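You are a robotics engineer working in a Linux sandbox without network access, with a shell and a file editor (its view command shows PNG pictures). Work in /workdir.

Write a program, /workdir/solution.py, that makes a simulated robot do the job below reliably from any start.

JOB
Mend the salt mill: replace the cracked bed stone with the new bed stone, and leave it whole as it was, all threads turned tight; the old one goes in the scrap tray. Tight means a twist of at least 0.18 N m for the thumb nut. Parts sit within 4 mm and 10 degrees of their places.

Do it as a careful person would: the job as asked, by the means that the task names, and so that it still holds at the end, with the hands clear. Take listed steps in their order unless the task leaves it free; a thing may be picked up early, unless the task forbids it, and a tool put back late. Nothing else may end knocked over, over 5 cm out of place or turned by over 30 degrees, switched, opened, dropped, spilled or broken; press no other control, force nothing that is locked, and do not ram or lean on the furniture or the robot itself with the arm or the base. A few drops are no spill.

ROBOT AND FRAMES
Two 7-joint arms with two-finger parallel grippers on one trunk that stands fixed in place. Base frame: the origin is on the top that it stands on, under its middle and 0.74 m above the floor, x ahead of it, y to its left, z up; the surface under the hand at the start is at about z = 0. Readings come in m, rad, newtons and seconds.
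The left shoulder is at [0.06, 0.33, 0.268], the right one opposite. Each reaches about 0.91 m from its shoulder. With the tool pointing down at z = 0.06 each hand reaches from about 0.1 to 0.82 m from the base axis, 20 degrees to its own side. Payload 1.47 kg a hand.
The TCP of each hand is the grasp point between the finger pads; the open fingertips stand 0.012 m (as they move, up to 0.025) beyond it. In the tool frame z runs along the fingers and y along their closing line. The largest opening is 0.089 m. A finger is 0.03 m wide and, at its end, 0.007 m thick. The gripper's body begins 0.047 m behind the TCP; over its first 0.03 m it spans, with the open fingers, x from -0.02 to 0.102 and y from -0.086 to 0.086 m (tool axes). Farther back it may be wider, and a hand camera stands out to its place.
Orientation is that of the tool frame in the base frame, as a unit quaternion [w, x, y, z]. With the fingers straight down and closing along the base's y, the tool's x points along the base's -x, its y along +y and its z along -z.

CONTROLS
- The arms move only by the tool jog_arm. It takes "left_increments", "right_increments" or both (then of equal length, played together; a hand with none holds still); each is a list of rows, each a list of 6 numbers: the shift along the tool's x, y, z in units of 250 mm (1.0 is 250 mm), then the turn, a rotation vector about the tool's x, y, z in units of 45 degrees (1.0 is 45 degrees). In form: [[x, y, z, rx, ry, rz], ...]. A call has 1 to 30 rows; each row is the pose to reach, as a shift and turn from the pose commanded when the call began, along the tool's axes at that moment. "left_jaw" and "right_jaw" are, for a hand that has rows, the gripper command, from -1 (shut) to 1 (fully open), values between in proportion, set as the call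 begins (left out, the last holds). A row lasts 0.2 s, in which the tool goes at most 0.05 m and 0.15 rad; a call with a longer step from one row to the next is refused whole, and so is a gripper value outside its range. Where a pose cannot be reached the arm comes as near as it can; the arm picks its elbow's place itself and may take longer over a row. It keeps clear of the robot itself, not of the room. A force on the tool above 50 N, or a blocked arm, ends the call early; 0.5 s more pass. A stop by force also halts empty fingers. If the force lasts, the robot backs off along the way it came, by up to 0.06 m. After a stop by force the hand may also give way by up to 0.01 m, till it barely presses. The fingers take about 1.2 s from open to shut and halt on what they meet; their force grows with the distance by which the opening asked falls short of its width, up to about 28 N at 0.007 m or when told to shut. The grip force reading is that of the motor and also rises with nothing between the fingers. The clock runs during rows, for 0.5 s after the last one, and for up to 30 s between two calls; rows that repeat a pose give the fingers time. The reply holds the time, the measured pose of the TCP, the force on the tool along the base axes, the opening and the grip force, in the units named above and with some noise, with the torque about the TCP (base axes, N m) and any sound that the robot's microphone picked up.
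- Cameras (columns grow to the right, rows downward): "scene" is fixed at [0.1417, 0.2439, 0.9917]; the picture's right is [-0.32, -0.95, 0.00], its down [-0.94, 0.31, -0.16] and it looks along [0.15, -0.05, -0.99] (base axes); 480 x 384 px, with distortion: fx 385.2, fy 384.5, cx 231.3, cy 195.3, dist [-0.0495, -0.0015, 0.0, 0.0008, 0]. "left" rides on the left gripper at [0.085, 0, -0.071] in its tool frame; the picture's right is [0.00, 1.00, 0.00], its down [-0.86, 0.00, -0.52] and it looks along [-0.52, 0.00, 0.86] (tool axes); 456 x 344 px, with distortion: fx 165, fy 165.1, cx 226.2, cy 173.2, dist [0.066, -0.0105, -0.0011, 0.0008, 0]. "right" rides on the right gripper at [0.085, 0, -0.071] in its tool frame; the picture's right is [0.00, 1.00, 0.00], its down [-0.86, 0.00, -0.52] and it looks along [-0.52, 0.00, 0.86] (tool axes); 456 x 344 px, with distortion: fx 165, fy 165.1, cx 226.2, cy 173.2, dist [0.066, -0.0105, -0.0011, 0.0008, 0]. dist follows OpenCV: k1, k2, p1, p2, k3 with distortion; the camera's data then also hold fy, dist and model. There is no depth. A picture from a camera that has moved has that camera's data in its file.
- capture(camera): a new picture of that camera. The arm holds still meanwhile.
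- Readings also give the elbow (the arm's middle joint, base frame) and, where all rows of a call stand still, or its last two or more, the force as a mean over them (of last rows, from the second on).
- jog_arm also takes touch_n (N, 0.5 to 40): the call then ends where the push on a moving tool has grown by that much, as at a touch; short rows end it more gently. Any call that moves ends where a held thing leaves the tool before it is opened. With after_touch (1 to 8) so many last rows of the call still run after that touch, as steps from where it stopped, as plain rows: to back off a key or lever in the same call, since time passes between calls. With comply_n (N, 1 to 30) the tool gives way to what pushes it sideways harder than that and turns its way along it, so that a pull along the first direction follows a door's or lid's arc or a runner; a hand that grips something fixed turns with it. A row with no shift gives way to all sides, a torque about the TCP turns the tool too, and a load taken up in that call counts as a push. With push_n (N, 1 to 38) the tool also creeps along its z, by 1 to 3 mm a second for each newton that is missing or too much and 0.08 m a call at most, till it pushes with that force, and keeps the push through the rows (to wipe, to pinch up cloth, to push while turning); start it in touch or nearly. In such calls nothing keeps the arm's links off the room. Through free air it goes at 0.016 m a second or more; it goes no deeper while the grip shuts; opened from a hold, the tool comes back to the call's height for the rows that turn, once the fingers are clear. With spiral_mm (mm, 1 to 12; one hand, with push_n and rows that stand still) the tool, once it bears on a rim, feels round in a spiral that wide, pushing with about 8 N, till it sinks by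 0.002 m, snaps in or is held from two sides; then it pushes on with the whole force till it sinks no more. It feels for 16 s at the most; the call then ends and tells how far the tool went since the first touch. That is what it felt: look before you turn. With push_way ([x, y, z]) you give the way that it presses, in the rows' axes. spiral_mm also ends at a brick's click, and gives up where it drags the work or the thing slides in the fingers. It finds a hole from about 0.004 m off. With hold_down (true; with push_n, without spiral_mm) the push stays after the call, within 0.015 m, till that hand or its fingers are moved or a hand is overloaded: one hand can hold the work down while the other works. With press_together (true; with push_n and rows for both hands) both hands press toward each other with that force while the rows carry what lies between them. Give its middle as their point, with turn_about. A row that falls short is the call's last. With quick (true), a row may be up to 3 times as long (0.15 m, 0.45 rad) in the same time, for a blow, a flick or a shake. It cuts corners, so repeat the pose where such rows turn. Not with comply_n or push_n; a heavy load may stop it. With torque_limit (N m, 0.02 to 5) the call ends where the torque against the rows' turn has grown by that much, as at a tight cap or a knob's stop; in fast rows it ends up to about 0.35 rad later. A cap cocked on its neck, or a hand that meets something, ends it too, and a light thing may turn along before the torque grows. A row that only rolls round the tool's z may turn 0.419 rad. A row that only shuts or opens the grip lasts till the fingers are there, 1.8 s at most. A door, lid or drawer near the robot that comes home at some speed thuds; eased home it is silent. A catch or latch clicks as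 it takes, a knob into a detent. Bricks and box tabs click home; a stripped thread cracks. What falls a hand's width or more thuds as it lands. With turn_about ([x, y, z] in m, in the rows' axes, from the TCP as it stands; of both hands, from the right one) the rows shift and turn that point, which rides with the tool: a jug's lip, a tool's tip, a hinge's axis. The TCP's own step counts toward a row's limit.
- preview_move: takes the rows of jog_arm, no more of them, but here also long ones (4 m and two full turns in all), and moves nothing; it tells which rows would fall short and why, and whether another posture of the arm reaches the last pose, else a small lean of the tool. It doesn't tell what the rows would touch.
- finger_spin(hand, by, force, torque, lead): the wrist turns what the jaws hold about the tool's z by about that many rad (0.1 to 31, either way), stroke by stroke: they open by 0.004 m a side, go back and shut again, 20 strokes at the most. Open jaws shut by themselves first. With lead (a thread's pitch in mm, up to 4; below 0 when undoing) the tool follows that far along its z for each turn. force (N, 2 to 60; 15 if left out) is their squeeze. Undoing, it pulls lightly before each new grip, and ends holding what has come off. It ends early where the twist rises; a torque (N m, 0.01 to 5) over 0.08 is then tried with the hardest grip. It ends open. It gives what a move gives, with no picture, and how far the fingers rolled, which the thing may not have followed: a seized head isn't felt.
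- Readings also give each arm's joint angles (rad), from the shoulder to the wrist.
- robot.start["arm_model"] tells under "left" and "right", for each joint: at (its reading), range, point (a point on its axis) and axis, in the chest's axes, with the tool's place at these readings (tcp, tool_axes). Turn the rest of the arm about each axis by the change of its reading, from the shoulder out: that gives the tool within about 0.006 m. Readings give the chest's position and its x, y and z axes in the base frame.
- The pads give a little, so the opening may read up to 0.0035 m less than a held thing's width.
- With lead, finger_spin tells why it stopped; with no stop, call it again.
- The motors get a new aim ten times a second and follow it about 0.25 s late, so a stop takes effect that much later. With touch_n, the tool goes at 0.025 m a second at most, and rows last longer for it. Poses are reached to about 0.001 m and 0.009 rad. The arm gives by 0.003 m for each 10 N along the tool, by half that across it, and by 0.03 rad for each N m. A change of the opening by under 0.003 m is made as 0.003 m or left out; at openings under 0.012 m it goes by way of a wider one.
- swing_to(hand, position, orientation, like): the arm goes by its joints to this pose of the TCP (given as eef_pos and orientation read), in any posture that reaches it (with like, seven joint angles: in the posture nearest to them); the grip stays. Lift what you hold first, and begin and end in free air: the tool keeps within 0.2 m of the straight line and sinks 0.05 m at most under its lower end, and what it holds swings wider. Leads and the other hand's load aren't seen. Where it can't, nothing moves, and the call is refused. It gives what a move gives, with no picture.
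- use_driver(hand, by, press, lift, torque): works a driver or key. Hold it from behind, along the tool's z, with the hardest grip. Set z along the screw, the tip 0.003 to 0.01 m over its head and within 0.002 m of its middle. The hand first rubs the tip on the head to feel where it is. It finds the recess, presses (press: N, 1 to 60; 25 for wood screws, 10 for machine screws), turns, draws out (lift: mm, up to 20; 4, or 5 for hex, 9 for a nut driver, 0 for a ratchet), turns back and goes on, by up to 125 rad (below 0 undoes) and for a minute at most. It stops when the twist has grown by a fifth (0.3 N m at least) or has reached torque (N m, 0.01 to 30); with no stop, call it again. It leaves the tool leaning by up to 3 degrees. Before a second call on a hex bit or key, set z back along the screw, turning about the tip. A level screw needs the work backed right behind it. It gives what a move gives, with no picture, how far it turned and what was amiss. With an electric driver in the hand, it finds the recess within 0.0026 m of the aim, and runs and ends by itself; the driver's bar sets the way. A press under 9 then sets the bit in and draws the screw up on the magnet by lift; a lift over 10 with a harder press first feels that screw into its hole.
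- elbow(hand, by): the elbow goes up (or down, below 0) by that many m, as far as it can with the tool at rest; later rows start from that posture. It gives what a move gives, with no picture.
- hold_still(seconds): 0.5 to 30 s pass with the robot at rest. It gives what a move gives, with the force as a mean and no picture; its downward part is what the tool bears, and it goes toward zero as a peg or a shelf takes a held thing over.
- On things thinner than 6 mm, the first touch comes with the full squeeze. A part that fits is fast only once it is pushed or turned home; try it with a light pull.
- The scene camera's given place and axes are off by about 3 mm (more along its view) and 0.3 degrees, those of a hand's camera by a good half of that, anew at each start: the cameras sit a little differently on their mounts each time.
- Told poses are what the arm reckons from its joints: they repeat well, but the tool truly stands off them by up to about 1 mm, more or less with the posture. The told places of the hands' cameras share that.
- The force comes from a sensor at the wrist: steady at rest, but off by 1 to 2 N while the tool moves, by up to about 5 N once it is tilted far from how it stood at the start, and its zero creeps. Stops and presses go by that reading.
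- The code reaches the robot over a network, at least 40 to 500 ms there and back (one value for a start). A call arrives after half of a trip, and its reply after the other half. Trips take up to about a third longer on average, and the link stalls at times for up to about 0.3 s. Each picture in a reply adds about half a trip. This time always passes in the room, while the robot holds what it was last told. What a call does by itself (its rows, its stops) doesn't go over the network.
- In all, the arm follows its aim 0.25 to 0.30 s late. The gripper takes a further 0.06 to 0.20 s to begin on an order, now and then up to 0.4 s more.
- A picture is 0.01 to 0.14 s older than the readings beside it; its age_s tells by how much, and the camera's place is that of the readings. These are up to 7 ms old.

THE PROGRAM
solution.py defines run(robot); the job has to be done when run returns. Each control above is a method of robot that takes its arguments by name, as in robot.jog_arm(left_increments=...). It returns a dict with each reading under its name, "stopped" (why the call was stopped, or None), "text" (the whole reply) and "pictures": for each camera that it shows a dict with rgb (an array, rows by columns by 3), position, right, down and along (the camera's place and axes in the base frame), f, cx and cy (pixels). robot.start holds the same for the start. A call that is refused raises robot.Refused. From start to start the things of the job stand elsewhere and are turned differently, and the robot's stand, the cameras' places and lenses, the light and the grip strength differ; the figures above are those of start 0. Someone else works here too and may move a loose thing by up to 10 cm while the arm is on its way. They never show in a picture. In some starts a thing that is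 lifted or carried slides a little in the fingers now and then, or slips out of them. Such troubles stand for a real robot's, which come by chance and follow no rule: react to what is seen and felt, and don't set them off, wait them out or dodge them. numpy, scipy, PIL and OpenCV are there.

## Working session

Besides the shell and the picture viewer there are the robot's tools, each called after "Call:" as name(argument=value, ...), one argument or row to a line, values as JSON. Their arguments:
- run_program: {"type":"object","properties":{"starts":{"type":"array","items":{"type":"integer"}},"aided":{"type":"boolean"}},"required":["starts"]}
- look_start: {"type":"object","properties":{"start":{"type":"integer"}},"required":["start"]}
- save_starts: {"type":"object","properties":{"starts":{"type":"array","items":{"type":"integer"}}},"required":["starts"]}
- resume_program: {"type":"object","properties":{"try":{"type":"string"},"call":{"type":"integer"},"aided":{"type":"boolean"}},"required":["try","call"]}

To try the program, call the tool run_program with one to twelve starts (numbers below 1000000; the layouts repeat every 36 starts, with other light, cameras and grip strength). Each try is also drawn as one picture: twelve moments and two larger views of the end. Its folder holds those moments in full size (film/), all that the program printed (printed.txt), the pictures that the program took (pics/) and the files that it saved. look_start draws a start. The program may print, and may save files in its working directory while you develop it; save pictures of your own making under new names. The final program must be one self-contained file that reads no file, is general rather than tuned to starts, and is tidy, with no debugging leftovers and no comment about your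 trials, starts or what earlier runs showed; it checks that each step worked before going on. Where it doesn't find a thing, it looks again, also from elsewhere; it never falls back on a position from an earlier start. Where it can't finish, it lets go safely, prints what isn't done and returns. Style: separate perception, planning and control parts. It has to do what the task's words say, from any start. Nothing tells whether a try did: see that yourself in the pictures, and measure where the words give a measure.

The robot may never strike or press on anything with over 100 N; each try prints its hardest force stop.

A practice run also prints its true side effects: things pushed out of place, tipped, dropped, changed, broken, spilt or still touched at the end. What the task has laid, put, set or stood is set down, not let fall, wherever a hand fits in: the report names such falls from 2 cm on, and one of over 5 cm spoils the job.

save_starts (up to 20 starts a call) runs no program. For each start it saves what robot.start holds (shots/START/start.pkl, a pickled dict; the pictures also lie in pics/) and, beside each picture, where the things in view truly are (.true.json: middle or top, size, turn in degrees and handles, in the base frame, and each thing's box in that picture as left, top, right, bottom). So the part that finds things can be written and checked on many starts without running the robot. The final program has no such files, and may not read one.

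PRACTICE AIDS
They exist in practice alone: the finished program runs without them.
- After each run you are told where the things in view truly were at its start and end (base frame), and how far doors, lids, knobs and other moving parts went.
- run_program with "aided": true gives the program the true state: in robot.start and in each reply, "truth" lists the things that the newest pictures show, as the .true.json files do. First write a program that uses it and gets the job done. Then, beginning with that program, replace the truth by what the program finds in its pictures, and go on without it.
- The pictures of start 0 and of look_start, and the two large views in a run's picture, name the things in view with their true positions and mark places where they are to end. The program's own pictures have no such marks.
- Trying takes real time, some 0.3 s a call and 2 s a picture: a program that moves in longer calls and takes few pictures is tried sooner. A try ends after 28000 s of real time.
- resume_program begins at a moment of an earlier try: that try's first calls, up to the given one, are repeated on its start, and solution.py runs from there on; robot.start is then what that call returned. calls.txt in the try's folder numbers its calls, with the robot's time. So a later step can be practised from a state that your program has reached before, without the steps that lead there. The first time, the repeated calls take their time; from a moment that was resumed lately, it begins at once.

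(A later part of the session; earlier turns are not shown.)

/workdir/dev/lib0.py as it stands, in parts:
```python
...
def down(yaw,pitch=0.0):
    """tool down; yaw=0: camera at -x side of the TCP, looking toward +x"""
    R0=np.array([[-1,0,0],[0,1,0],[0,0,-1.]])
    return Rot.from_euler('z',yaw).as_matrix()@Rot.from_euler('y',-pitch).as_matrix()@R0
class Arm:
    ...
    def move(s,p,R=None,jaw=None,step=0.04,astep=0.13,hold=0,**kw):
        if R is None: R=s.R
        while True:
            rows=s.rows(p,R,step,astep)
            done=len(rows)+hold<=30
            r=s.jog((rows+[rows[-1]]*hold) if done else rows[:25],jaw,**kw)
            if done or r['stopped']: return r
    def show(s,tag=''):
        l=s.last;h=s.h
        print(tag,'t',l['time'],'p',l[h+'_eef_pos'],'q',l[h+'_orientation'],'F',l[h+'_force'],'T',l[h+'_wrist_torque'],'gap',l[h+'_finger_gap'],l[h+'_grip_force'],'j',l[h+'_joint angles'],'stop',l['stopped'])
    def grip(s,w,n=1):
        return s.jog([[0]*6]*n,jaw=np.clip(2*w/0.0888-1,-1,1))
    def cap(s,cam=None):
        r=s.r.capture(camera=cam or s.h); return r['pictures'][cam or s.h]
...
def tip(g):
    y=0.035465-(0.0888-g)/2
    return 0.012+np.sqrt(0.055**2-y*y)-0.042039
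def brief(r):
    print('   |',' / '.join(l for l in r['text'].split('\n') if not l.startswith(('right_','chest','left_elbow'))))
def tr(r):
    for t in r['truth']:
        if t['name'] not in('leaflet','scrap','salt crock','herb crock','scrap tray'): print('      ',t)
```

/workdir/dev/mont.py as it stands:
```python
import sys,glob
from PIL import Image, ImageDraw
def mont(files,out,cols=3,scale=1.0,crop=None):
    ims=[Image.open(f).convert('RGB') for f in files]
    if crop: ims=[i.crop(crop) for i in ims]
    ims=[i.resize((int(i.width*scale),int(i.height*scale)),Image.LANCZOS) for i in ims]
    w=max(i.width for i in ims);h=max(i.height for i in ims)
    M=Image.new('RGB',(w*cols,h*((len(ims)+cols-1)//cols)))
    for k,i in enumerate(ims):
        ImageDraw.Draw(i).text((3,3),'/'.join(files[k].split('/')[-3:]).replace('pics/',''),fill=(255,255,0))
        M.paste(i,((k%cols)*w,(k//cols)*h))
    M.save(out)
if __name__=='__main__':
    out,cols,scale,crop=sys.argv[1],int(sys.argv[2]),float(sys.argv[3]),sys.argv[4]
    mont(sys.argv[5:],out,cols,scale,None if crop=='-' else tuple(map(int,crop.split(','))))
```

Call:
run_program(
  starts=[33],
  aided=true,
)

```text
start 33: the program ran to its end; ended at 146 s after 14 calls; force stops 0; side effects: none; picture: runs/004_start33/film.png
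truly, at the start (base frame, m): new bed stone middle [0.368, 0.191, 0.01], turned 87.0 degrees; runner stone middle [0.34, 0.35, 0.056], turned -90.0 degrees; wooden hopper middle [0.34, 0.35, 0.057], turned -90.0 degrees; mill crank middle [0.34, 0.315, 0.106], turned -90.0 degrees; thumb nut middle [0.34, 0.35, 0.108], turned -90.0 degrees; scrap top [0.287, -0.007, 0.004], turned -60.0 degrees; scrap tray middle [0.287, -0.007, 0.01], turned -60.0 degrees; leaflet middle [0.565, 0.251, 0.133], turned -104.0 degrees
truly, at the end (base frame, m): new bed stone middle [0.368, 0.191, 0.01], turned 87.0 degrees; runner stone middle [0.34, 0.35, 0.056], turned -90.0 degrees; wooden hopper middle [0.34, 0.35, 0.057], turned -90.0 degrees; mill crank middle [0.341, 0.315, 0.105], turned -89.0 degrees; thumb nut middle [0.34, 0.35, 0.112], turned -90.0 degrees; scrap top [0.287, -0.007, 0.004], turned -60.0 degrees; leaflet middle [0.565, 0.251, 0.133], turned -104.0 degrees; scrap tray middle [0.287, -0.007, 0.01], turned -60.0 degrees; salt crock middle [0.62, 0.62, 0.059], turned -90.0 degrees
nk', 'centre': [0.34, 0.315, 0.105], 'size': [0.093, 0.024, 0.036], 'yaw': -89.0, 'tilt': 4, 'foot_top_z': [0.083, 0.126]}
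       {'name': 'thumb nut', 'centre': [0.34, 0.35, 0.11], 'size': [0.028, 0.028, 0.016], 'yaw': -90.0, 'tilt': 0, 'foot_top_z': [0.102, 0.118]}
   | time: 111.6 / left_eef_pos: [0.3399, 0.3498, 0.1299] / left_orientation: [0.007, 0.384, 0.923, -0.002] / left_force: [0.0, -0.5, -0.3] / left_mean force: [-0.03, -0.42, -0.25] / left_wrist_torque: [0.07, 0.0, -0.01] / left_finger_gap: 0.0412 / left_grip_force: 0.1 / left_joint angles: [-0.536, -0.595, 0.489, 2.826, 0.363, 0.88, 1.997] / fingers rolled: -6.283 / strokes: 3
       {'name': 'new bed stone', 'centre': [0.368, 0.191, 0.01], 'size': [0.056, 0.056, 0.02], 'yaw': 87.0, 'tilt': 0, 'foot_top_z': [0.0, 0.02]}
       {'name': 'runner stone', 'centre': [0.34, 0.35, 0.056], 'size': [0.055, 0.055, 0.02], 'yaw': -90.0, 'tilt': 0, 'foot_top_z': [0.046, 0.066]}
       {'name': 'wooden hopper', 'centre': [0.34, 0.35, 0.057], 'size': [0.077, 0.077, 0.061], 'yaw': -90.0, 'tilt': 0, 'foot_top_z': [0.026, 0.087]}
       {'name': 'mill crank', 'centre': [0.341, 0.315, 0.105], 'size': [0.093, 0.024, 0.036], 'yaw': -89.0, 'tilt': 4, 'foot_top_z': [0.083, 0.126]}
       {'name': 'thumb nut', 'centre': [0.34, 0.35, 0.111], 'size': [0.028, 0.028, 0.016], 'yaw': -90.0, 'tilt': 0, 'foot_top_z': [0.103, 0.119]}
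   | time: 145.9 / left_eef_pos: [0.3395, 0.3499, 0.131] / left_orientation: [0.011, 0.383, 0.923, 0.004] / left_force: [0.4, 0.0, -0.1] / left_mean force: [0.28, -0.14, 0.0] / left_wrist_torque: [0.0, 0.06, -0.02] / left_finger_gap: 0.0412 / left_grip_force: 0.0 / left_joint angles: [-0.508, -0.609, 0.466, 2.838, 0.351, 0.867, 2.012] / fingers rolled: -6.283 / strokes: 3
       {'name': 'new bed stone', 'centre': [0.368, 0.191, 0.01], 'size': [0.056, 0.056, 0.02], 'yaw': 87.0, 'tilt': 0, 'foot_top_z': [0.0, 0.02]}
       {'name': 'runner stone', 'centre': [0.34, 0.35, 0.056], 'size': [0.055, 0.055, 0.02], 'yaw': -90.0, 'tilt': 0, 'foot_top_z': [0.046, 0.066]}
       {'name': 'wooden hopper', 'centre': [0.34, 0.35, 0.057], 'size': [0.077, 0.077, 0.061], 'yaw': -90.0, 'tilt': 0, 'foot_top_z': [0.026, 0.087]}
       {'name': 'mill crank', 'centre': [0.341, 0.315, 0.105], 'size': [0.093, 0.024, 0.036], 'yaw': -89.0, 'tilt': 4, 'foot_top_z': [0.083, 0.126]}
       {'name': 'thumb nut', 'centre': [0.34, 0.35, 0.112], 'size': [0.028, 0.028, 0.016], 'yaw': -90.0, 'tilt': 0, 'foot_top_z': [0.104, 0.12]}
```

```bash
cd /workdir && grep -v "^       {" runs/004_start33/printed.txt; cat runs/004_start33/calls.txt; python3 dev/mont.py dev/v.png 3 2.6 110,60,350,300 runs/004_start33/pics/0{04,06,14}_left.png; ls runs/004_start33/pics
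cat > dev/e2.py <<'E'
def run(robot):
    L=Arm(robot,'left')
    for i in range(6):
        r=robot.finger_spin(hand='left',by=-6.28,lead=-1.0); L.last=r; brief(r)
        rr=robot.capture(camera='left'); print([t for t in rr['truth'] if t['name']=='thumb nut'])
        if r['left_finger_gap']<0.03: break
E
cat dev/lib0.py dev/e2.py > solution.py
```

```text
 t 9.2 p [0.3393, 0.3497, 0.1262] q [0.001, 0.383, 0.924, -0.002] F [-0.3, 0.3, 0.6] T [-0.04, -0.04, 0.0] gap 0.0443 0.0 j [-0.92, -0.764, 0.878, 2.794, 0.681, 1.018, 1.751] stop None
   | time: 44.0 / left_eef_pos: [0.3396, 0.3501, 0.128] / left_orientation: [0.001, 0.383, 0.924, -0.006] / left_force: [-0.5, 0.1, 0.0] / left_mean force: [-0.36, 0.1, -0.23] / left_wrist_torque: [-0.03, -0.07, -0.01] / left_finger_gap: 0.0412 / left_grip_force: 0.1 / left_joint angles: [-0.724, -0.642, 0.675, 2.806, 0.501, 0.932, 1.883] / fingers rolled: -6.283 / strokes: 3
   | time: 78.0 / left_eef_pos: [0.3405, 0.3498, 0.1292] / left_orientation: [0.004, 0.386, 0.922, -0.004] / left_force: [-0.4, -0.2, -0.3] / left_mean force: [-0.41, -0.4, -0.24] / left_wrist_torque: [0.03, -0.05, -0.02] / left_finger_gap: 0.0412 / left_grip_force: 0.2 / left_joint angles: [-0.609, -0.604, 0.562, 2.815, 0.414, 0.897, 1.951] / fingers rolled: -6.283 / strokes: 3
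   | time: 111.6 / left_eef_pos: [0.3399, 0.3498, 0.1299] / left_orientation: [0.007, 0.384, 0.923, -0.002] / left_force: [0.0, -0.5, -0.3] / left_mean force: [-0.03, -0.42, -0.25] / left_wrist_torque: [0.07, 0.0, -0.01] / left_finger_gap: 0.0412 / left_grip_force: 0.1 / left_joint angles: [-0.536, -0.595, 0.489, 2.826, 0.363, 0.88, 1.997] / fingers rolled: -6.283 / strokes: 3
   | time: 145.9 / left_eef_pos: [0.3395, 0.3499, 0.131] / left_orientation: [0.011, 0.383, 0.923, 0.004] / left_force: [0.4, 0.0, -0.1] / left_mean force: [0.28, -0.14, 0.0] / left_wrist_torque: [0.0, 0.06, -0.02] / left_finger_gap: 0.0412 / left_grip_force: 0.0 / left_joint angles: [-0.508, -0.609, 0.466, 2.838, 0.351, 0.867, 2.012] / fingers rolled: -6.283 / strokes: 3
1 3.6 s jog_arm
2 5.7 s jog_arm
3 7.0 s jog_arm
4 7.2 s capture
5 9.2 s jog_arm
6 9.4 s capture
7 44.0 s finger_spin
8 44.1 s capture
9 78.0 s finger_spin
10 78.2 s capture
11 111.6 s finger_spin
12 111.8 s capture
13 145.9 s finger_spin
14 146.2 s capture
000_left.json
000_left.png
000_right.json
000_right.png
000_scene.json
000_scene.png
005_left.json
005_left.png
007_left.json
007_left.png
010_left.json
010_left.png
013_left.json
013_left.png
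016_left.json
016_left.png
019_left.json
019_left.pngTraceback (most recent call last):
  File "/workdir/dev/mont.py", line 15, in <module>
    mont(sys.argv[5:],out,cols,scale,None if crop=='-' else tuple(map(int,crop.split(','))))
    ~~~~^^^^^^^^^^^^^^^^^^^^^^^^^^^^^^^^^^^^^^^^^^^^^^^^^^^^^^^^^^^^^^^^^^^^^^^^^^^^^^^^^^^^
  File "/workdir/dev/mont.py", line 4, in mont
    ims=[Image.open(f).convert('RGB') for f in files]
         ~~~~~~~~~~^^^
    fp = builtins.open(filename, "rb")
FileNotFoundError: [Errno 2] No such file or directory: 'runs/004_start33/pics/004_left.png'
```

Call:
resume_program(
  try="004_start33",
  call=14,
  aided=true,
)

```text
start 33: the program ran to its end; ended at 382 s after 12 calls; force stops 0; side effects: none; picture: runs/005_start33/film.png
truly, at the start (base frame, m): new bed stone middle [0.368, 0.191, 0.01], turned 87.0 degrees; runner stone middle [0.34, 0.35, 0.056], turned -90.0 degrees; wooden hopper middle [0.34, 0.35, 0.057], turned -90.0 degrees; mill crank middle [0.34, 0.315, 0.106], turned -90.0 degrees; thumb nut middle [0.34, 0.35, 0.108], turned -90.0 degrees; scrap top [0.287, -0.007, 0.004], turned -60.0 degrees; scrap tray middle [0.287, -0.007, 0.01], turned -60.0 degrees; leaflet middle [0.565, 0.251, 0.133], turned -104.0 degrees
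truly, at the end (base frame, m): new bed stone middle [0.368, 0.191, 0.01], turned 87.0 degrees; runner stone middle [0.34, 0.35, 0.056], turned -90.0 degrees; wooden hopper middle [0.34, 0.35, 0.057], turned -90.0 degrees; mill crank middle [0.341, 0.315, 0.105], turned -89.0 degrees; thumb nut middle [0.34, 0.35, 0.114], turned -100.0 degrees; scrap top [0.287, -0.007, 0.004], turned -60.0 degrees; leaflet middle [0.565, 0.251, 0.133], turned -104.0 degrees; scrap tray middle [0.287, -0.007, 0.01], turned -60.0 degrees; salt crock middle [0.62, 0.62, 0.059], turned -90.0 degrees
0.014] / left_force: [-0.3, -0.1, 0.5] / left_mean force: [-0.19, -0.14, 0.44] / left_wrist_torque: [0.03, -0.04, -0.02] / left_finger_gap: 0.0412 / left_grip_force: 0.0 / left_joint angles: [-0.559, -0.639, 0.534, 2.84, 0.387, 0.878, 2.002] / fingers rolled: -6.283 / strokes: 3
[{'name': 'thumb nut', 'centre': [0.34, 0.35, 0.114], 'size': [0.028, 0.028, 0.016], 'yaw': -89.0, 'tilt': 0, 'foot_top_z': [0.106, 0.122]}]
   | time: 251.6 / left_eef_pos: [0.3388, 0.3499, 0.1336] / left_orientation: [0.009, 0.38, 0.925, 0.014] / left_force: [-0.4, -0.2, 0.3] / left_mean force: [-0.08, -0.2, -0.29] / left_wrist_torque: [0.03, -0.07, -0.02] / left_finger_gap: 0.0412 / left_grip_force: 0.0 / left_joint angles: [-0.595, -0.656, 0.571, 2.834, 0.415, 0.894, 1.979] / fingers rolled: -6.283 / strokes: 3
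[{'name': 'thumb nut', 'centre': [0.34, 0.35, 0.114], 'size': [0.028, 0.028, 0.016], 'yaw': -88.0, 'tilt': 0, 'foot_top_z': [0.106, 0.122]}]
   | time: 296.3 / left_eef_pos: [0.339, 0.3494, 0.1348] / left_orientation: [0.01, 0.386, 0.922, 0.016] / left_force: [-0.5, -0.6, 0.3] / left_mean force: [-0.14, -0.53, 0.12] / left_wrist_torque: [0.1, -0.07, -0.01] / left_finger_gap: 0.0412 / left_grip_force: 0.0 / left_joint angles: [-0.599, -0.663, 0.576, 2.834, 0.421, 0.897, 1.963] / fingers rolled: -6.283 / strokes: 5
[{'name': 'thumb nut', 'centre': [0.34, 0.35, 0.114], 'size': [0.028, 0.028, 0.016], 'yaw': -102.0, 'tilt': 0, 'foot_top_z': [0.106, 0.122]}]
   | time: 338.9 / left_eef_pos: [0.3402, 0.3485, 0.1361] / left_orientation: [0.011, 0.391, 0.92, 0.013] / left_force: [-0.7, 0.0, 0.3] / left_mean force: [-0.77, -0.09, 0.3] / left_wrist_torque: [0.02, -0.1, -0.02] / left_finger_gap: 0.042 / left_grip_force: 0.0 / left_joint angles: [-0.532, -0.637, 0.504, 2.833, 0.365, 0.885, 1.993] / fingers rolled: -6.283 / strokes: 4
[{'name': 'thumb nut', 'centre': [0.34, 0.35, 0.114], 'size': [0.028, 0.028, 0.016], 'yaw': -100.0, 'tilt': 0, 'foot_top_z': [0.106, 0.122]}]
   | time: 381.5 / left_eef_pos: [0.3392, 0.3496, 0.1367] / left_orientation: [0.007, 0.41, 0.912, 0.012] / left_force: [-0.8, -0.2, 0.7] / left_mean force: [-0.9, -0.03, 0.71] / left_wrist_torque: [0.04, -0.11, -0.01] / left_finger_gap: 0.042 / left_grip_force: 0.0 / left_joint angles: [-0.541, -0.637, 0.508, 2.827, 0.361, 0.895, 1.951] / fingers rolled: -6.283 / strokes: 4
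[{'name': 'thumb nut', 'centre': [0.34, 0.35, 0.114], 'size': [0.028, 0.028, 0.016], 'yaw': -100.0, 'tilt': 0, 'foot_top_z': [0.106, 0.122]}]
```

```bash
cd /workdir && cat runs/005_start33/printed.txt | cut -c1-420; cat runs/005_start33/calls.txt | tail -14; ls runs/005_start33/pics;  python3 dev/mont.py dev/v.png 3 2.6 110,60,350,300 runs/004_start33/pics/0{05,07,19}_left.png $(ls runs/005_start33/pics/*_left.png | tail -3)
```

```text
   | time: 180.8 / left_eef_pos: [0.3393, 0.3493, 0.132] / left_orientation: [0.013, 0.382, 0.924, 0.011] / left_force: [-0.1, -0.5, 0.8] / left_mean force: [-0.18, -0.42, 0.71] / left_wrist_torque: [0.08, 0.0, -0.01] / left_finger_gap: 0.0412 / left_grip_force: 0.2 / left_joint angles: [-0.538, -0.63, 0.508, 2.841, 0.377, 0.869, 2.002] / fingers rolled: -6.283 / strokes: 3
[{'name': 'thumb nut', 'centre': [0.34, 0.35, 0.113], 'size': [0.028, 0.028, 0.016], 'yaw': -90.0, 'tilt': 0, 'foot_top_z': [0.105, 0.121]}]
   | time: 216.1 / left_eef_pos: [0.3393, 0.3495, 0.1327] / left_orientation: [0.01, 0.379, 0.925, 0.014] / left_force: [-0.3, -0.1, 0.5] / left_mean force: [-0.19, -0.14, 0.44] / left_wrist_torque: [0.03, -0.04, -0.02] / left_finger_gap: 0.0412 / left_grip_force: 0.0 / left_joint angles: [-0.559, -0.639, 0.534, 2.84, 0.387, 0.878, 2.002] / fingers rolled: -6.283 / strokes: 3
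[{'name': 'thumb nut', 'centre': [0.34, 0.35, 0.114], 'size': [0.028, 0.028, 0.016], 'yaw': -89.0, 'tilt': 0, 'foot_top_z': [0.106, 0.122]}]
   | time: 251.6 / left_eef_pos: [0.3388, 0.3499, 0.1336] / left_orientation: [0.009, 0.38, 0.925, 0.014] / left_force: [-0.4, -0.2, 0.3] / left_mean force: [-0.08, -0.2, -0.29] / left_wrist_torque: [0.03, -0.07, -0.02] / left_finger_gap: 0.0412 / left_grip_force: 0.0 / left_joint angles: [-0.595, -0.656, 0.571, 2.834, 0.415, 0.894, 1.979] / fingers rolled: -6.283 / strokes: 3
[{'name': 'thumb nut', 'centre': [0.34, 0.35, 0.114], 'size': [0.028, 0.028, 0.016], 'yaw': -88.0, 'tilt': 0, 'foot_top_z': [0.106, 0.122]}]
   | time: 296.3 / left_eef_pos: [0.339, 0.3494, 0.1348] / left_orientation: [0.01, 0.386, 0.922, 0.016] / left_force: [-0.5, -0.6, 0.3] / left_mean force: [-0.14, -0.53, 0.12] / left_wrist_torque: [0.1, -0.07, -0.01] / left_finger_gap: 0.0412 / left_grip_force: 0.0 / left_joint angles: [-0.599, -0.663, 0.576, 2.834, 0.421, 0.897, 1.963] / fingers rolled: -6.283 / strokes: 5
[{'name': 'thumb nut', 'centre': [0.34, 0.35, 0.114], 'size': [0.028, 0.028, 0.016], 'yaw': -102.0, 'tilt': 0, 'foot_top_z': [0.106, 0.122]}]
   | time: 338.9 / left_eef_pos: [0.3402, 0.3485, 0.1361] / left_orientation: [0.011, 0.391, 0.92, 0.013] / left_force: [-0.7, 0.0, 0.3] / left_mean force: [-0.77, -0.09, 0.3] / left_wrist_torque: [0.02, -0.1, -0.02] / left_finger_gap: 0.042 / left_grip_force: 0.0 / left_joint angles: [-0.532, -0.637, 0.504, 2.833, 0.365, 0.885, 1.993] / fingers rolled: -6.283 / strokes: 4
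[{'name': 'thumb nut', 'centre': [0.34, 0.35, 0.114], 'size': [0.028, 0.028, 0.016], 'yaw': -100.0, 'tilt': 0, 'foot_top_z': [0.106, 0.122]}]
   | time: 381.5 / left_eef_pos: [0.3392, 0.3496, 0.1367] / left_orientation: [0.007, 0.41, 0.912, 0.012] / left_force: [-0.8, -0.2, 0.7] / left_mean force: [-0.9, -0.03, 0.71] / left_wrist_torque: [0.04, -0.11, -0.01] / left_finger_gap: 0.042 / left_grip_force: 0.0 / left_joint angles: [-0.541, -0.637, 0.508, 2.827, 0.361, 0.895, 1.951] / fingers rolled: -6.283 / strokes: 4
[{'name': 'thumb nut', 'centre': [0.34, 0.35, 0.114], 'size': [0.028, 0.028, 0.016], 'yaw': -100.0, 'tilt': 0, 'foot_top_z': [0.106, 0.122]}]
13 145.9 s finger_spin
14 146.2 s capture
15 180.8 s finger_spin
16 181.1 s capture
17 216.1 s finger_spin
18 216.3 s capture
19 251.6 s finger_spin
20 251.8 s capture
21 296.3 s finger_spin
22 296.5 s capture
23 338.9 s finger_spin
24 339.0 s capture
25 381.5 s finger_spin
26 381.7 s capture
020_left.json
020_left.png
023_left.json
023_left.png
026_left.json
026_left.png
029_left.json
029_left.png
032_left.json
032_left.png
035_left.json
035_left.png
038_left.json
038_left.png
```

View /workdir/dev/v.png

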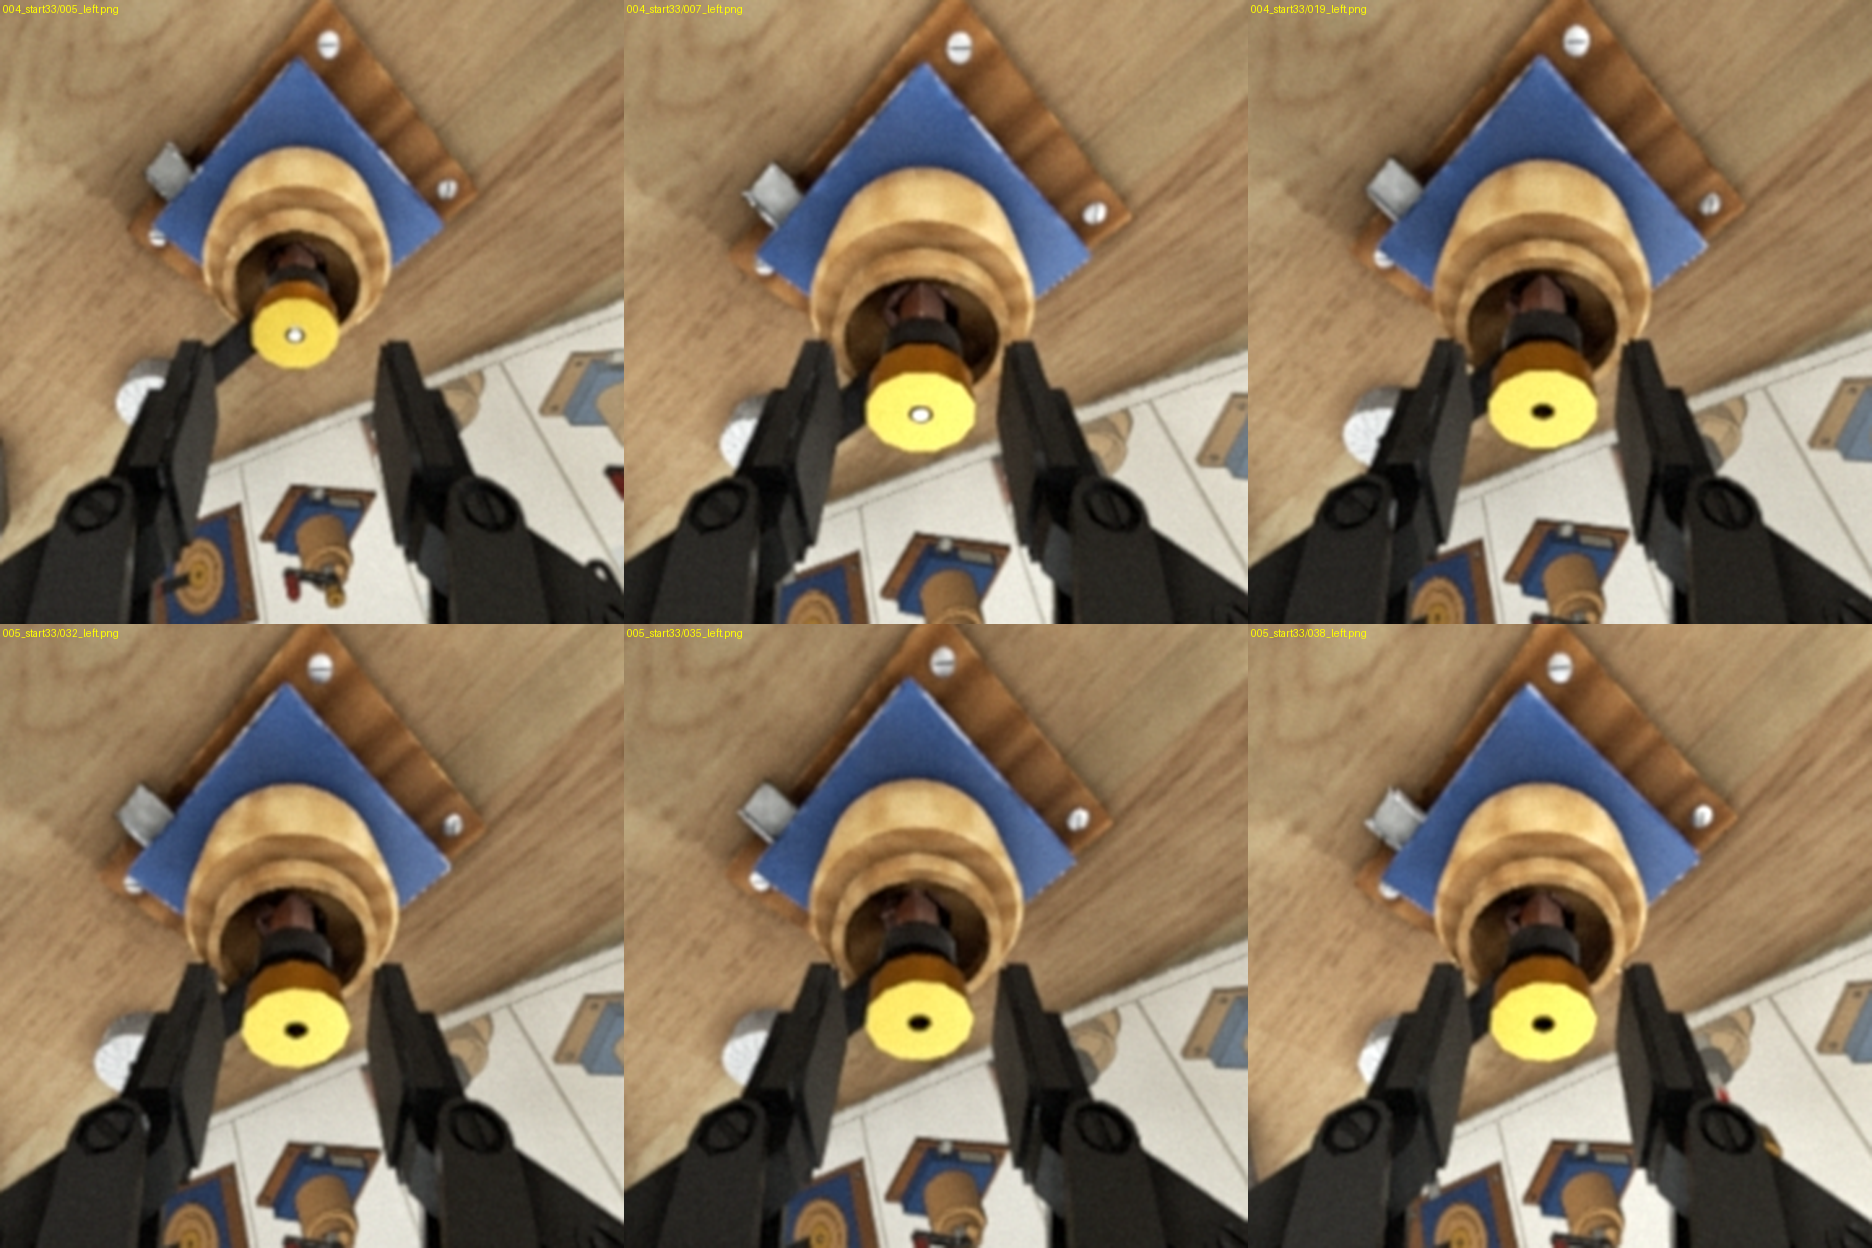

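```bash
cd /workdir && cat > dev/e2.py <<'E'
def run(robot):
    L=Arm(robot,'left')
    R=down(-np.pi/4)
    L.move([0.3398,0.35,0.108+tip(0.028)],R,hold=2); L.show()
    L.grip(0.0,1); L.show('gripped'); brief(L.last)
    r=L.move(L.p+[0,0,0.02],R,step=0.002,touch_n=6); brief(r)
    rr=robot.capture(camera='left'); print([t for t in rr['truth'] if t['name']=='thumb nut'])
    if r['stopped']: return
    L.move(L.p+[0,0,0.03],R); 
    L.cap()
    L.move([0.22,0.20,0.2],R)
    L.move([0.22,0.20,0.04],R)
    r=L.move([0.22,0.20,0.02],R,step=0.002,touch_n=3); brief(r)
    L.grip(0.06); L.move([0.22,0.20,0.06],R); L.cap()
    L.move([0.22,0.20,0.2],R)
    L.move([0.34,0.35,0.2],R)
    for y in [-45,-90,0,45]:
        L.move([0.34,0.35,0.145],down(np.radians(y)),jaw=1); L.show(); L.cap()
    rr=robot.capture(camera='left'); tr(rr)
E
cat dev/lib0.py dev/e2.py > solution.py
```

```text
(no output)
```

Call:
resume_program(
  try="005_start33",
  call=20,
  aided=true,
)

```text
start 33: the program ran to its end; ended at 282 s after 23 calls; force stops 0; side effects: none; picture: runs/006_start33/film.png
truly, at the start (base frame, m): new bed stone middle [0.368, 0.191, 0.01], turned 87.0 degrees; runner stone middle [0.34, 0.35, 0.056], turned -90.0 degrees; wooden hopper middle [0.34, 0.35, 0.057], turned -90.0 degrees; mill crank middle [0.34, 0.315, 0.106], turned -90.0 degrees; thumb nut middle [0.34, 0.35, 0.108], turned -90.0 degrees; scrap top [0.287, -0.007, 0.004], turned -60.0 degrees; scrap tray middle [0.287, -0.007, 0.01], turned -60.0 degrees; leaflet middle [0.565, 0.251, 0.133], turned -104.0 degrees
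truly, at the end (base frame, m): new bed stone middle [0.368, 0.191, 0.01], turned 87.0 degrees; runner stone middle [0.34, 0.35, 0.056], turned -90.0 degrees; wooden hopper middle [0.34, 0.35, 0.057], turned -90.0 degrees; mill crank middle [0.34, 0.314, 0.104], turned -89.0 degrees; thumb nut middle [0.221, 0.2, 0.008], turned -88.0 degrees; scrap top [0.287, -0.007, 0.004], turned -60.0 degrees; leaflet middle [0.565, 0.251, 0.133], turned -104.0 degrees; scrap tray middle [0.287, -0.007, 0.01], turned -60.0 degrees; salt crock middle [0.62, 0.62, 0.059], turned -90.0 degrees
eft_eef_pos: [0.3398, 0.3496, 0.1532] / left_orientation: [0.001, 0.383, 0.924, 0.001] / left_force: [-0.2, -0.3, 0.2] / left_wrist_torque: [0.05, -0.04, -0.02] / left_finger_gap: 0.0273 / left_grip_force: 28.3 / left_joint angles: [-0.606, -0.667, 0.536, 2.777, 0.389, 0.993, 1.965] / left joints allow a turn about the tool's z of: [6.283, -1.745]
[{'name': 'thumb nut', 'centre': [0.34, 0.35, 0.134], 'size': [0.028, 0.028, 0.016], 'yaw': -88.0, 'tilt': 0, 'foot_top_z': [0.126, 0.142]}]
   | time: 265.4 / left_eef_pos: [0.2202, 0.2003, 0.0277] / left_orientation: [-0.002, 0.383, 0.924, 0.001] / left_force: [0.2, -0.1, -0.2] / left_wrist_torque: [0.03, 0.03, -0.02] / left_finger_gap: 0.0273 / left_grip_force: 28.0 / left_joint angles: [0.424, -0.469, 0.44, 3.154, 0.449, 0.463, 2.77] / left joints allow a turn about the tool's z of: [5.934, 0.0] / stopped in row 9 (left hand): the force on the tool changed by as much as was asked; the commanded pose now lies on the row's line, as far along as the tool got
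 t 272.6 p [0.3404, 0.349, 0.1451] q [0.0, 0.384, 0.923, 0.0] F [0.2, -0.4, 0.4] T [0.1, 0.01, 0.0] gap 0.0888 0.1 j [0.035, -0.564, -0.106, 2.801, -0.072, 0.904, 2.342] stop None
 t 275.0 p [0.3399, 0.3501, 0.145] q [0.001, 0.708, 0.706, 0.001] F [-0.1, -0.3, 0.3] T [0.08, -0.01, -0.02] gap 0.0888 0.0 j [0.194, -0.585, -0.276, 2.803, -0.19, 0.911, 1.648] stop None
 t 278.6 p [0.3398, 0.3502, 0.1454] q [-0.001, -0.001, 1.0, 0.002] F [-0.2, -0.3, 0.3] T [0.06, -0.02, -0.01] gap 0.0888 0.2 j [-0.161, -0.564, 0.094, 2.801, 0.059, 0.904, 3.026] stop None
 t 281.0 p [0.3399, 0.3495, 0.1442] q [0.0, -0.383, 0.924, -0.001] F [-0.6, 0.2, -0.2] T [-0.02, -0.09, -0.01] gap 0.0888 0.1 j [-1.241, -1.166, 1.063, 2.717, 0.955, 1.396, 3.06] stop None
       {'name': 'new bed stone', 'centre': [0.368, 0.191, 0.01], 'size': [0.056, 0.056, 0.02], 'yaw': 87.0, 'tilt': 0, 'foot_top_z': [0.0, 0.02]}
       {'name': 'runner stone', 'centre': [0.34, 0.35, 0.056], 'size': [0.055, 0.055, 0.02], 'yaw': -90.0, 'tilt': 0, 'foot_top_z': [0.046, 0.066]}
       {'name': 'wooden hopper', 'centre': [0.34, 0.35, 0.057], 'size': [0.077, 0.077, 0.061], 'yaw': -90.0, 'tilt': 0, 'foot_top_z': [0.026, 0.087]}
       {'name': 'mill crank', 'centre': [0.34, 0.314, 0.104], 'size': [0.093, 0.024, 0.036], 'yaw': -89.0, 'tilt': 5, 'foot_top_z': [0.082, 0.126]}
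       {'name': 'thumb nut', 'centre': [0.221, 0.2, 0.008], 'size': [0.028, 0.028, 0.016], 'yaw': -88.0, 'tilt': 0, 'foot_top_z': [0.0, 0.016]}
```

```bash
cd /workdir && head -5 runs/006_start33/printed.txt | cut -c1-520; tail -3 runs/006_start33/calls.txt; ls runs/006_start33/pics;  python3 dev/mont.py dev/v.png 3 3.1 130,80,330,280 $(ls runs/006_start33/pics/*_left.png | tail -7 | head -6)
```

```text
 t 253.2 p [0.3398, 0.3497, 0.1334] q [0.002, 0.383, 0.924, 0.0] F [0.0, -0.4, 0.5] T [0.06, -0.01, -0.01] gap 0.0412 0.2 j [-0.607, -0.62, 0.564, 2.81, 0.405, 0.913, 1.965] stop None
gripped t 254.8 p [0.3397, 0.3497, 0.1333] q [0.001, 0.383, 0.924, 0.001] F [-0.1, -0.4, 0.8] T [0.08, 0.0, -0.01] gap 0.0273 28.0 j [-0.607, -0.62, 0.564, 2.81, 0.405, 0.913, 1.965] stop None
   | time: 254.8 / left_eef_pos: [0.3397, 0.3497, 0.1333] / left_orientation: [0.001, 0.383, 0.924, 0.001] / left_force: [-0.1, -0.4, 0.8] / left_mean force: [-0.12, -0.41, 0.56] / left_wrist_torque: [0.08, 0.0, -0.01] / left_finger_gap: 0.0273 / left_grip_force: 28.0 / left_joint angles: [-0.607, -0.62, 0.564, 2.81, 0.405, 0.913, 1.965] / left joints allow a turn about the tool's z of: [6.283, -1.571]
   | time: 257.5 / left_eef_pos: [0.3398, 0.3496, 0.1532] / left_orientation: [0.001, 0.383, 0.924, 0.001] / left_force: [-0.2, -0.3, 0.2] / left_wrist_torque: [0.05, -0.04, -0.02] / left_finger_gap: 0.0273 / left_grip_force: 28.3 / left_joint angles: [-0.606, -0.667, 0.536, 2.777, 0.389, 0.993, 1.965] / left joints allow a turn about the tool's z of: [6.283, -1.745]
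[{'name': 'thumb nut', 'centre': [0.34, 0.35, 0.134], 'size': [0.028, 0.028, 0.016], 'yaw': -88.0, 'tilt': 0, 'foot_top_z': [0.126, 0.142]}]
41 281.0 s jog_arm
42 281.2 s capture
43 281.4 s capture
031_left.json
031_left.png
035_left.json
035_left.png
037_left.json
037_left.png
044_left.json
044_left.png
048_left.json
048_left.png
050_left.json
050_left.png
052_left.json
052_left.png
055_left.json
055_left.png
056_left.json
056_left.png
```

View /workdir/dev/v.png

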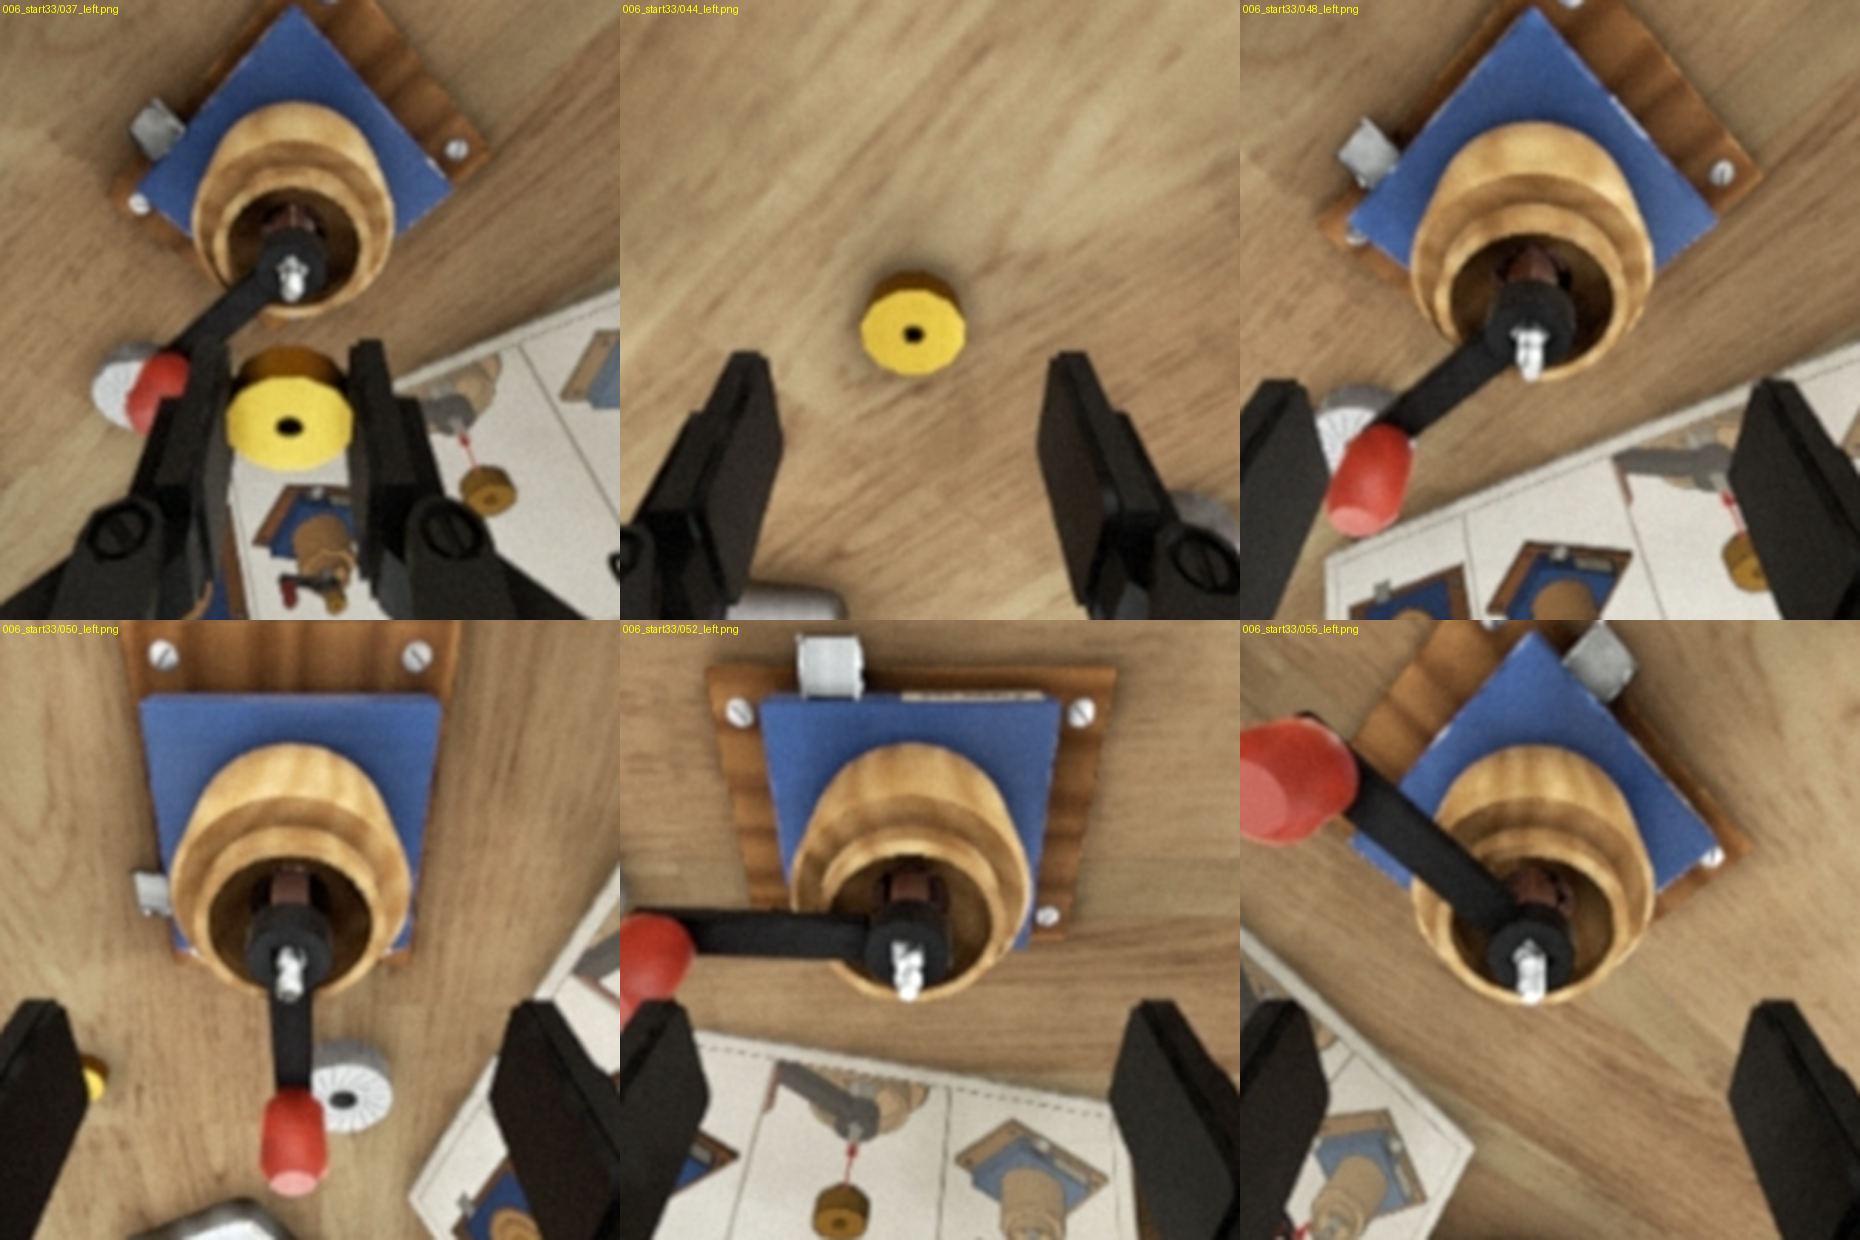

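```bash
cd /workdir && cat >> dev/lib0.py <<'E'
def cam_pose(c,yaw,pitch):
    R=down(yaw,pitch); return np.array(c)-R@np.array([0.085,0,-0.071]),R
def side(robot,Rt,tgt,z,dist=0.15,yaws=(45,),pitch=59):
    for y in yaws:
        y=np.radians(y); d=np.array([np.cos(y),np.sin(y),0])
        c=np.array([tgt[0],tgt[1],z])-dist*d
        p,R=cam_pose(c,y,np.radians(pitch))
        Rt.move(p+[0,0,0.1]-0.03*d,R); Rt.move(p,R,hold=1); Rt.show('side'); Rt.cap(); Rt.move(p+[0,0,0.1]-0.03*d,R)
E
cat > dev/e2.py <<'E'
def run(robot):
    L=Arm(robot,'left'); Rt=Arm(robot,'right')
    L.move([0.34,0.35,0.3],down(0))
    L.move([0.30,0.62,0.35],down(0))
    Rt.last=L.last
    Rt.move([0.25,0.15,0.3],down(np.radians(45)))
    side(robot,Rt,[0.34,0.335],0.095,0.155,(40,))
    side(robot,Rt,[0.34,0.335],0.075,0.155,(50,))
E
cat dev/lib0.py dev/e2.py > solution.py
```

```text
(no output)
```

Call:
resume_program(
  try="006_start33",
  call=43,
  aided=true,
)

```text
start 33: the program ran to its end; ended at 295 s after 11 calls; force stops 0; side effects: none; picture: runs/007_start33/film.png
truly, at the start (base frame, m): new bed stone middle [0.368, 0.191, 0.01], turned 87.0 degrees; runner stone middle [0.34, 0.35, 0.056], turned -90.0 degrees; wooden hopper middle [0.34, 0.35, 0.057], turned -90.0 degrees; mill crank middle [0.34, 0.315, 0.106], turned -90.0 degrees; thumb nut middle [0.34, 0.35, 0.108], turned -90.0 degrees; scrap top [0.287, -0.007, 0.004], turned -60.0 degrees; scrap tray middle [0.287, -0.007, 0.01], turned -60.0 degrees; leaflet middle [0.565, 0.251, 0.133], turned -104.0 degrees
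truly, at the end (base frame, m): new bed stone middle [0.368, 0.191, 0.01], turned 87.0 degrees; runner stone middle [0.34, 0.35, 0.056], turned -90.0 degrees; wooden hopper middle [0.34, 0.35, 0.057], turned -90.0 degrees; mill crank middle [0.34, 0.314, 0.104], turned -89.0 degrees; leaflet middle [0.565, 0.251, 0.133], turned -104.0 degrees; scrap tray middle [0.287, -0.007, 0.01], turned -60.0 degrees; salt crock middle [0.62, 0.62, 0.059], turned -90.0 degrees
side t 290.6 p [0.2659, 0.2216, 0.2618] q [0.256, -0.348, 0.897, 0.093] F [-1.1, 0.6, 0.3] T [-0.11, -0.12, -0.11] gap 0.0888 0.0 j [0.965, 0.094, 0.325, 2.014, -0.548, 0.63, -2.22] stop None
side t 293.6 p [0.2658, 0.2215, 0.2618] q [0.256, -0.348, 0.897, 0.093] F [-0.8, 0.6, 0.2] T [-0.12, -0.09, -0.1] gap 0.0888 0.1 j [0.965, 0.093, 0.325, 2.014, -0.548, 0.63, -2.22] stop None
```

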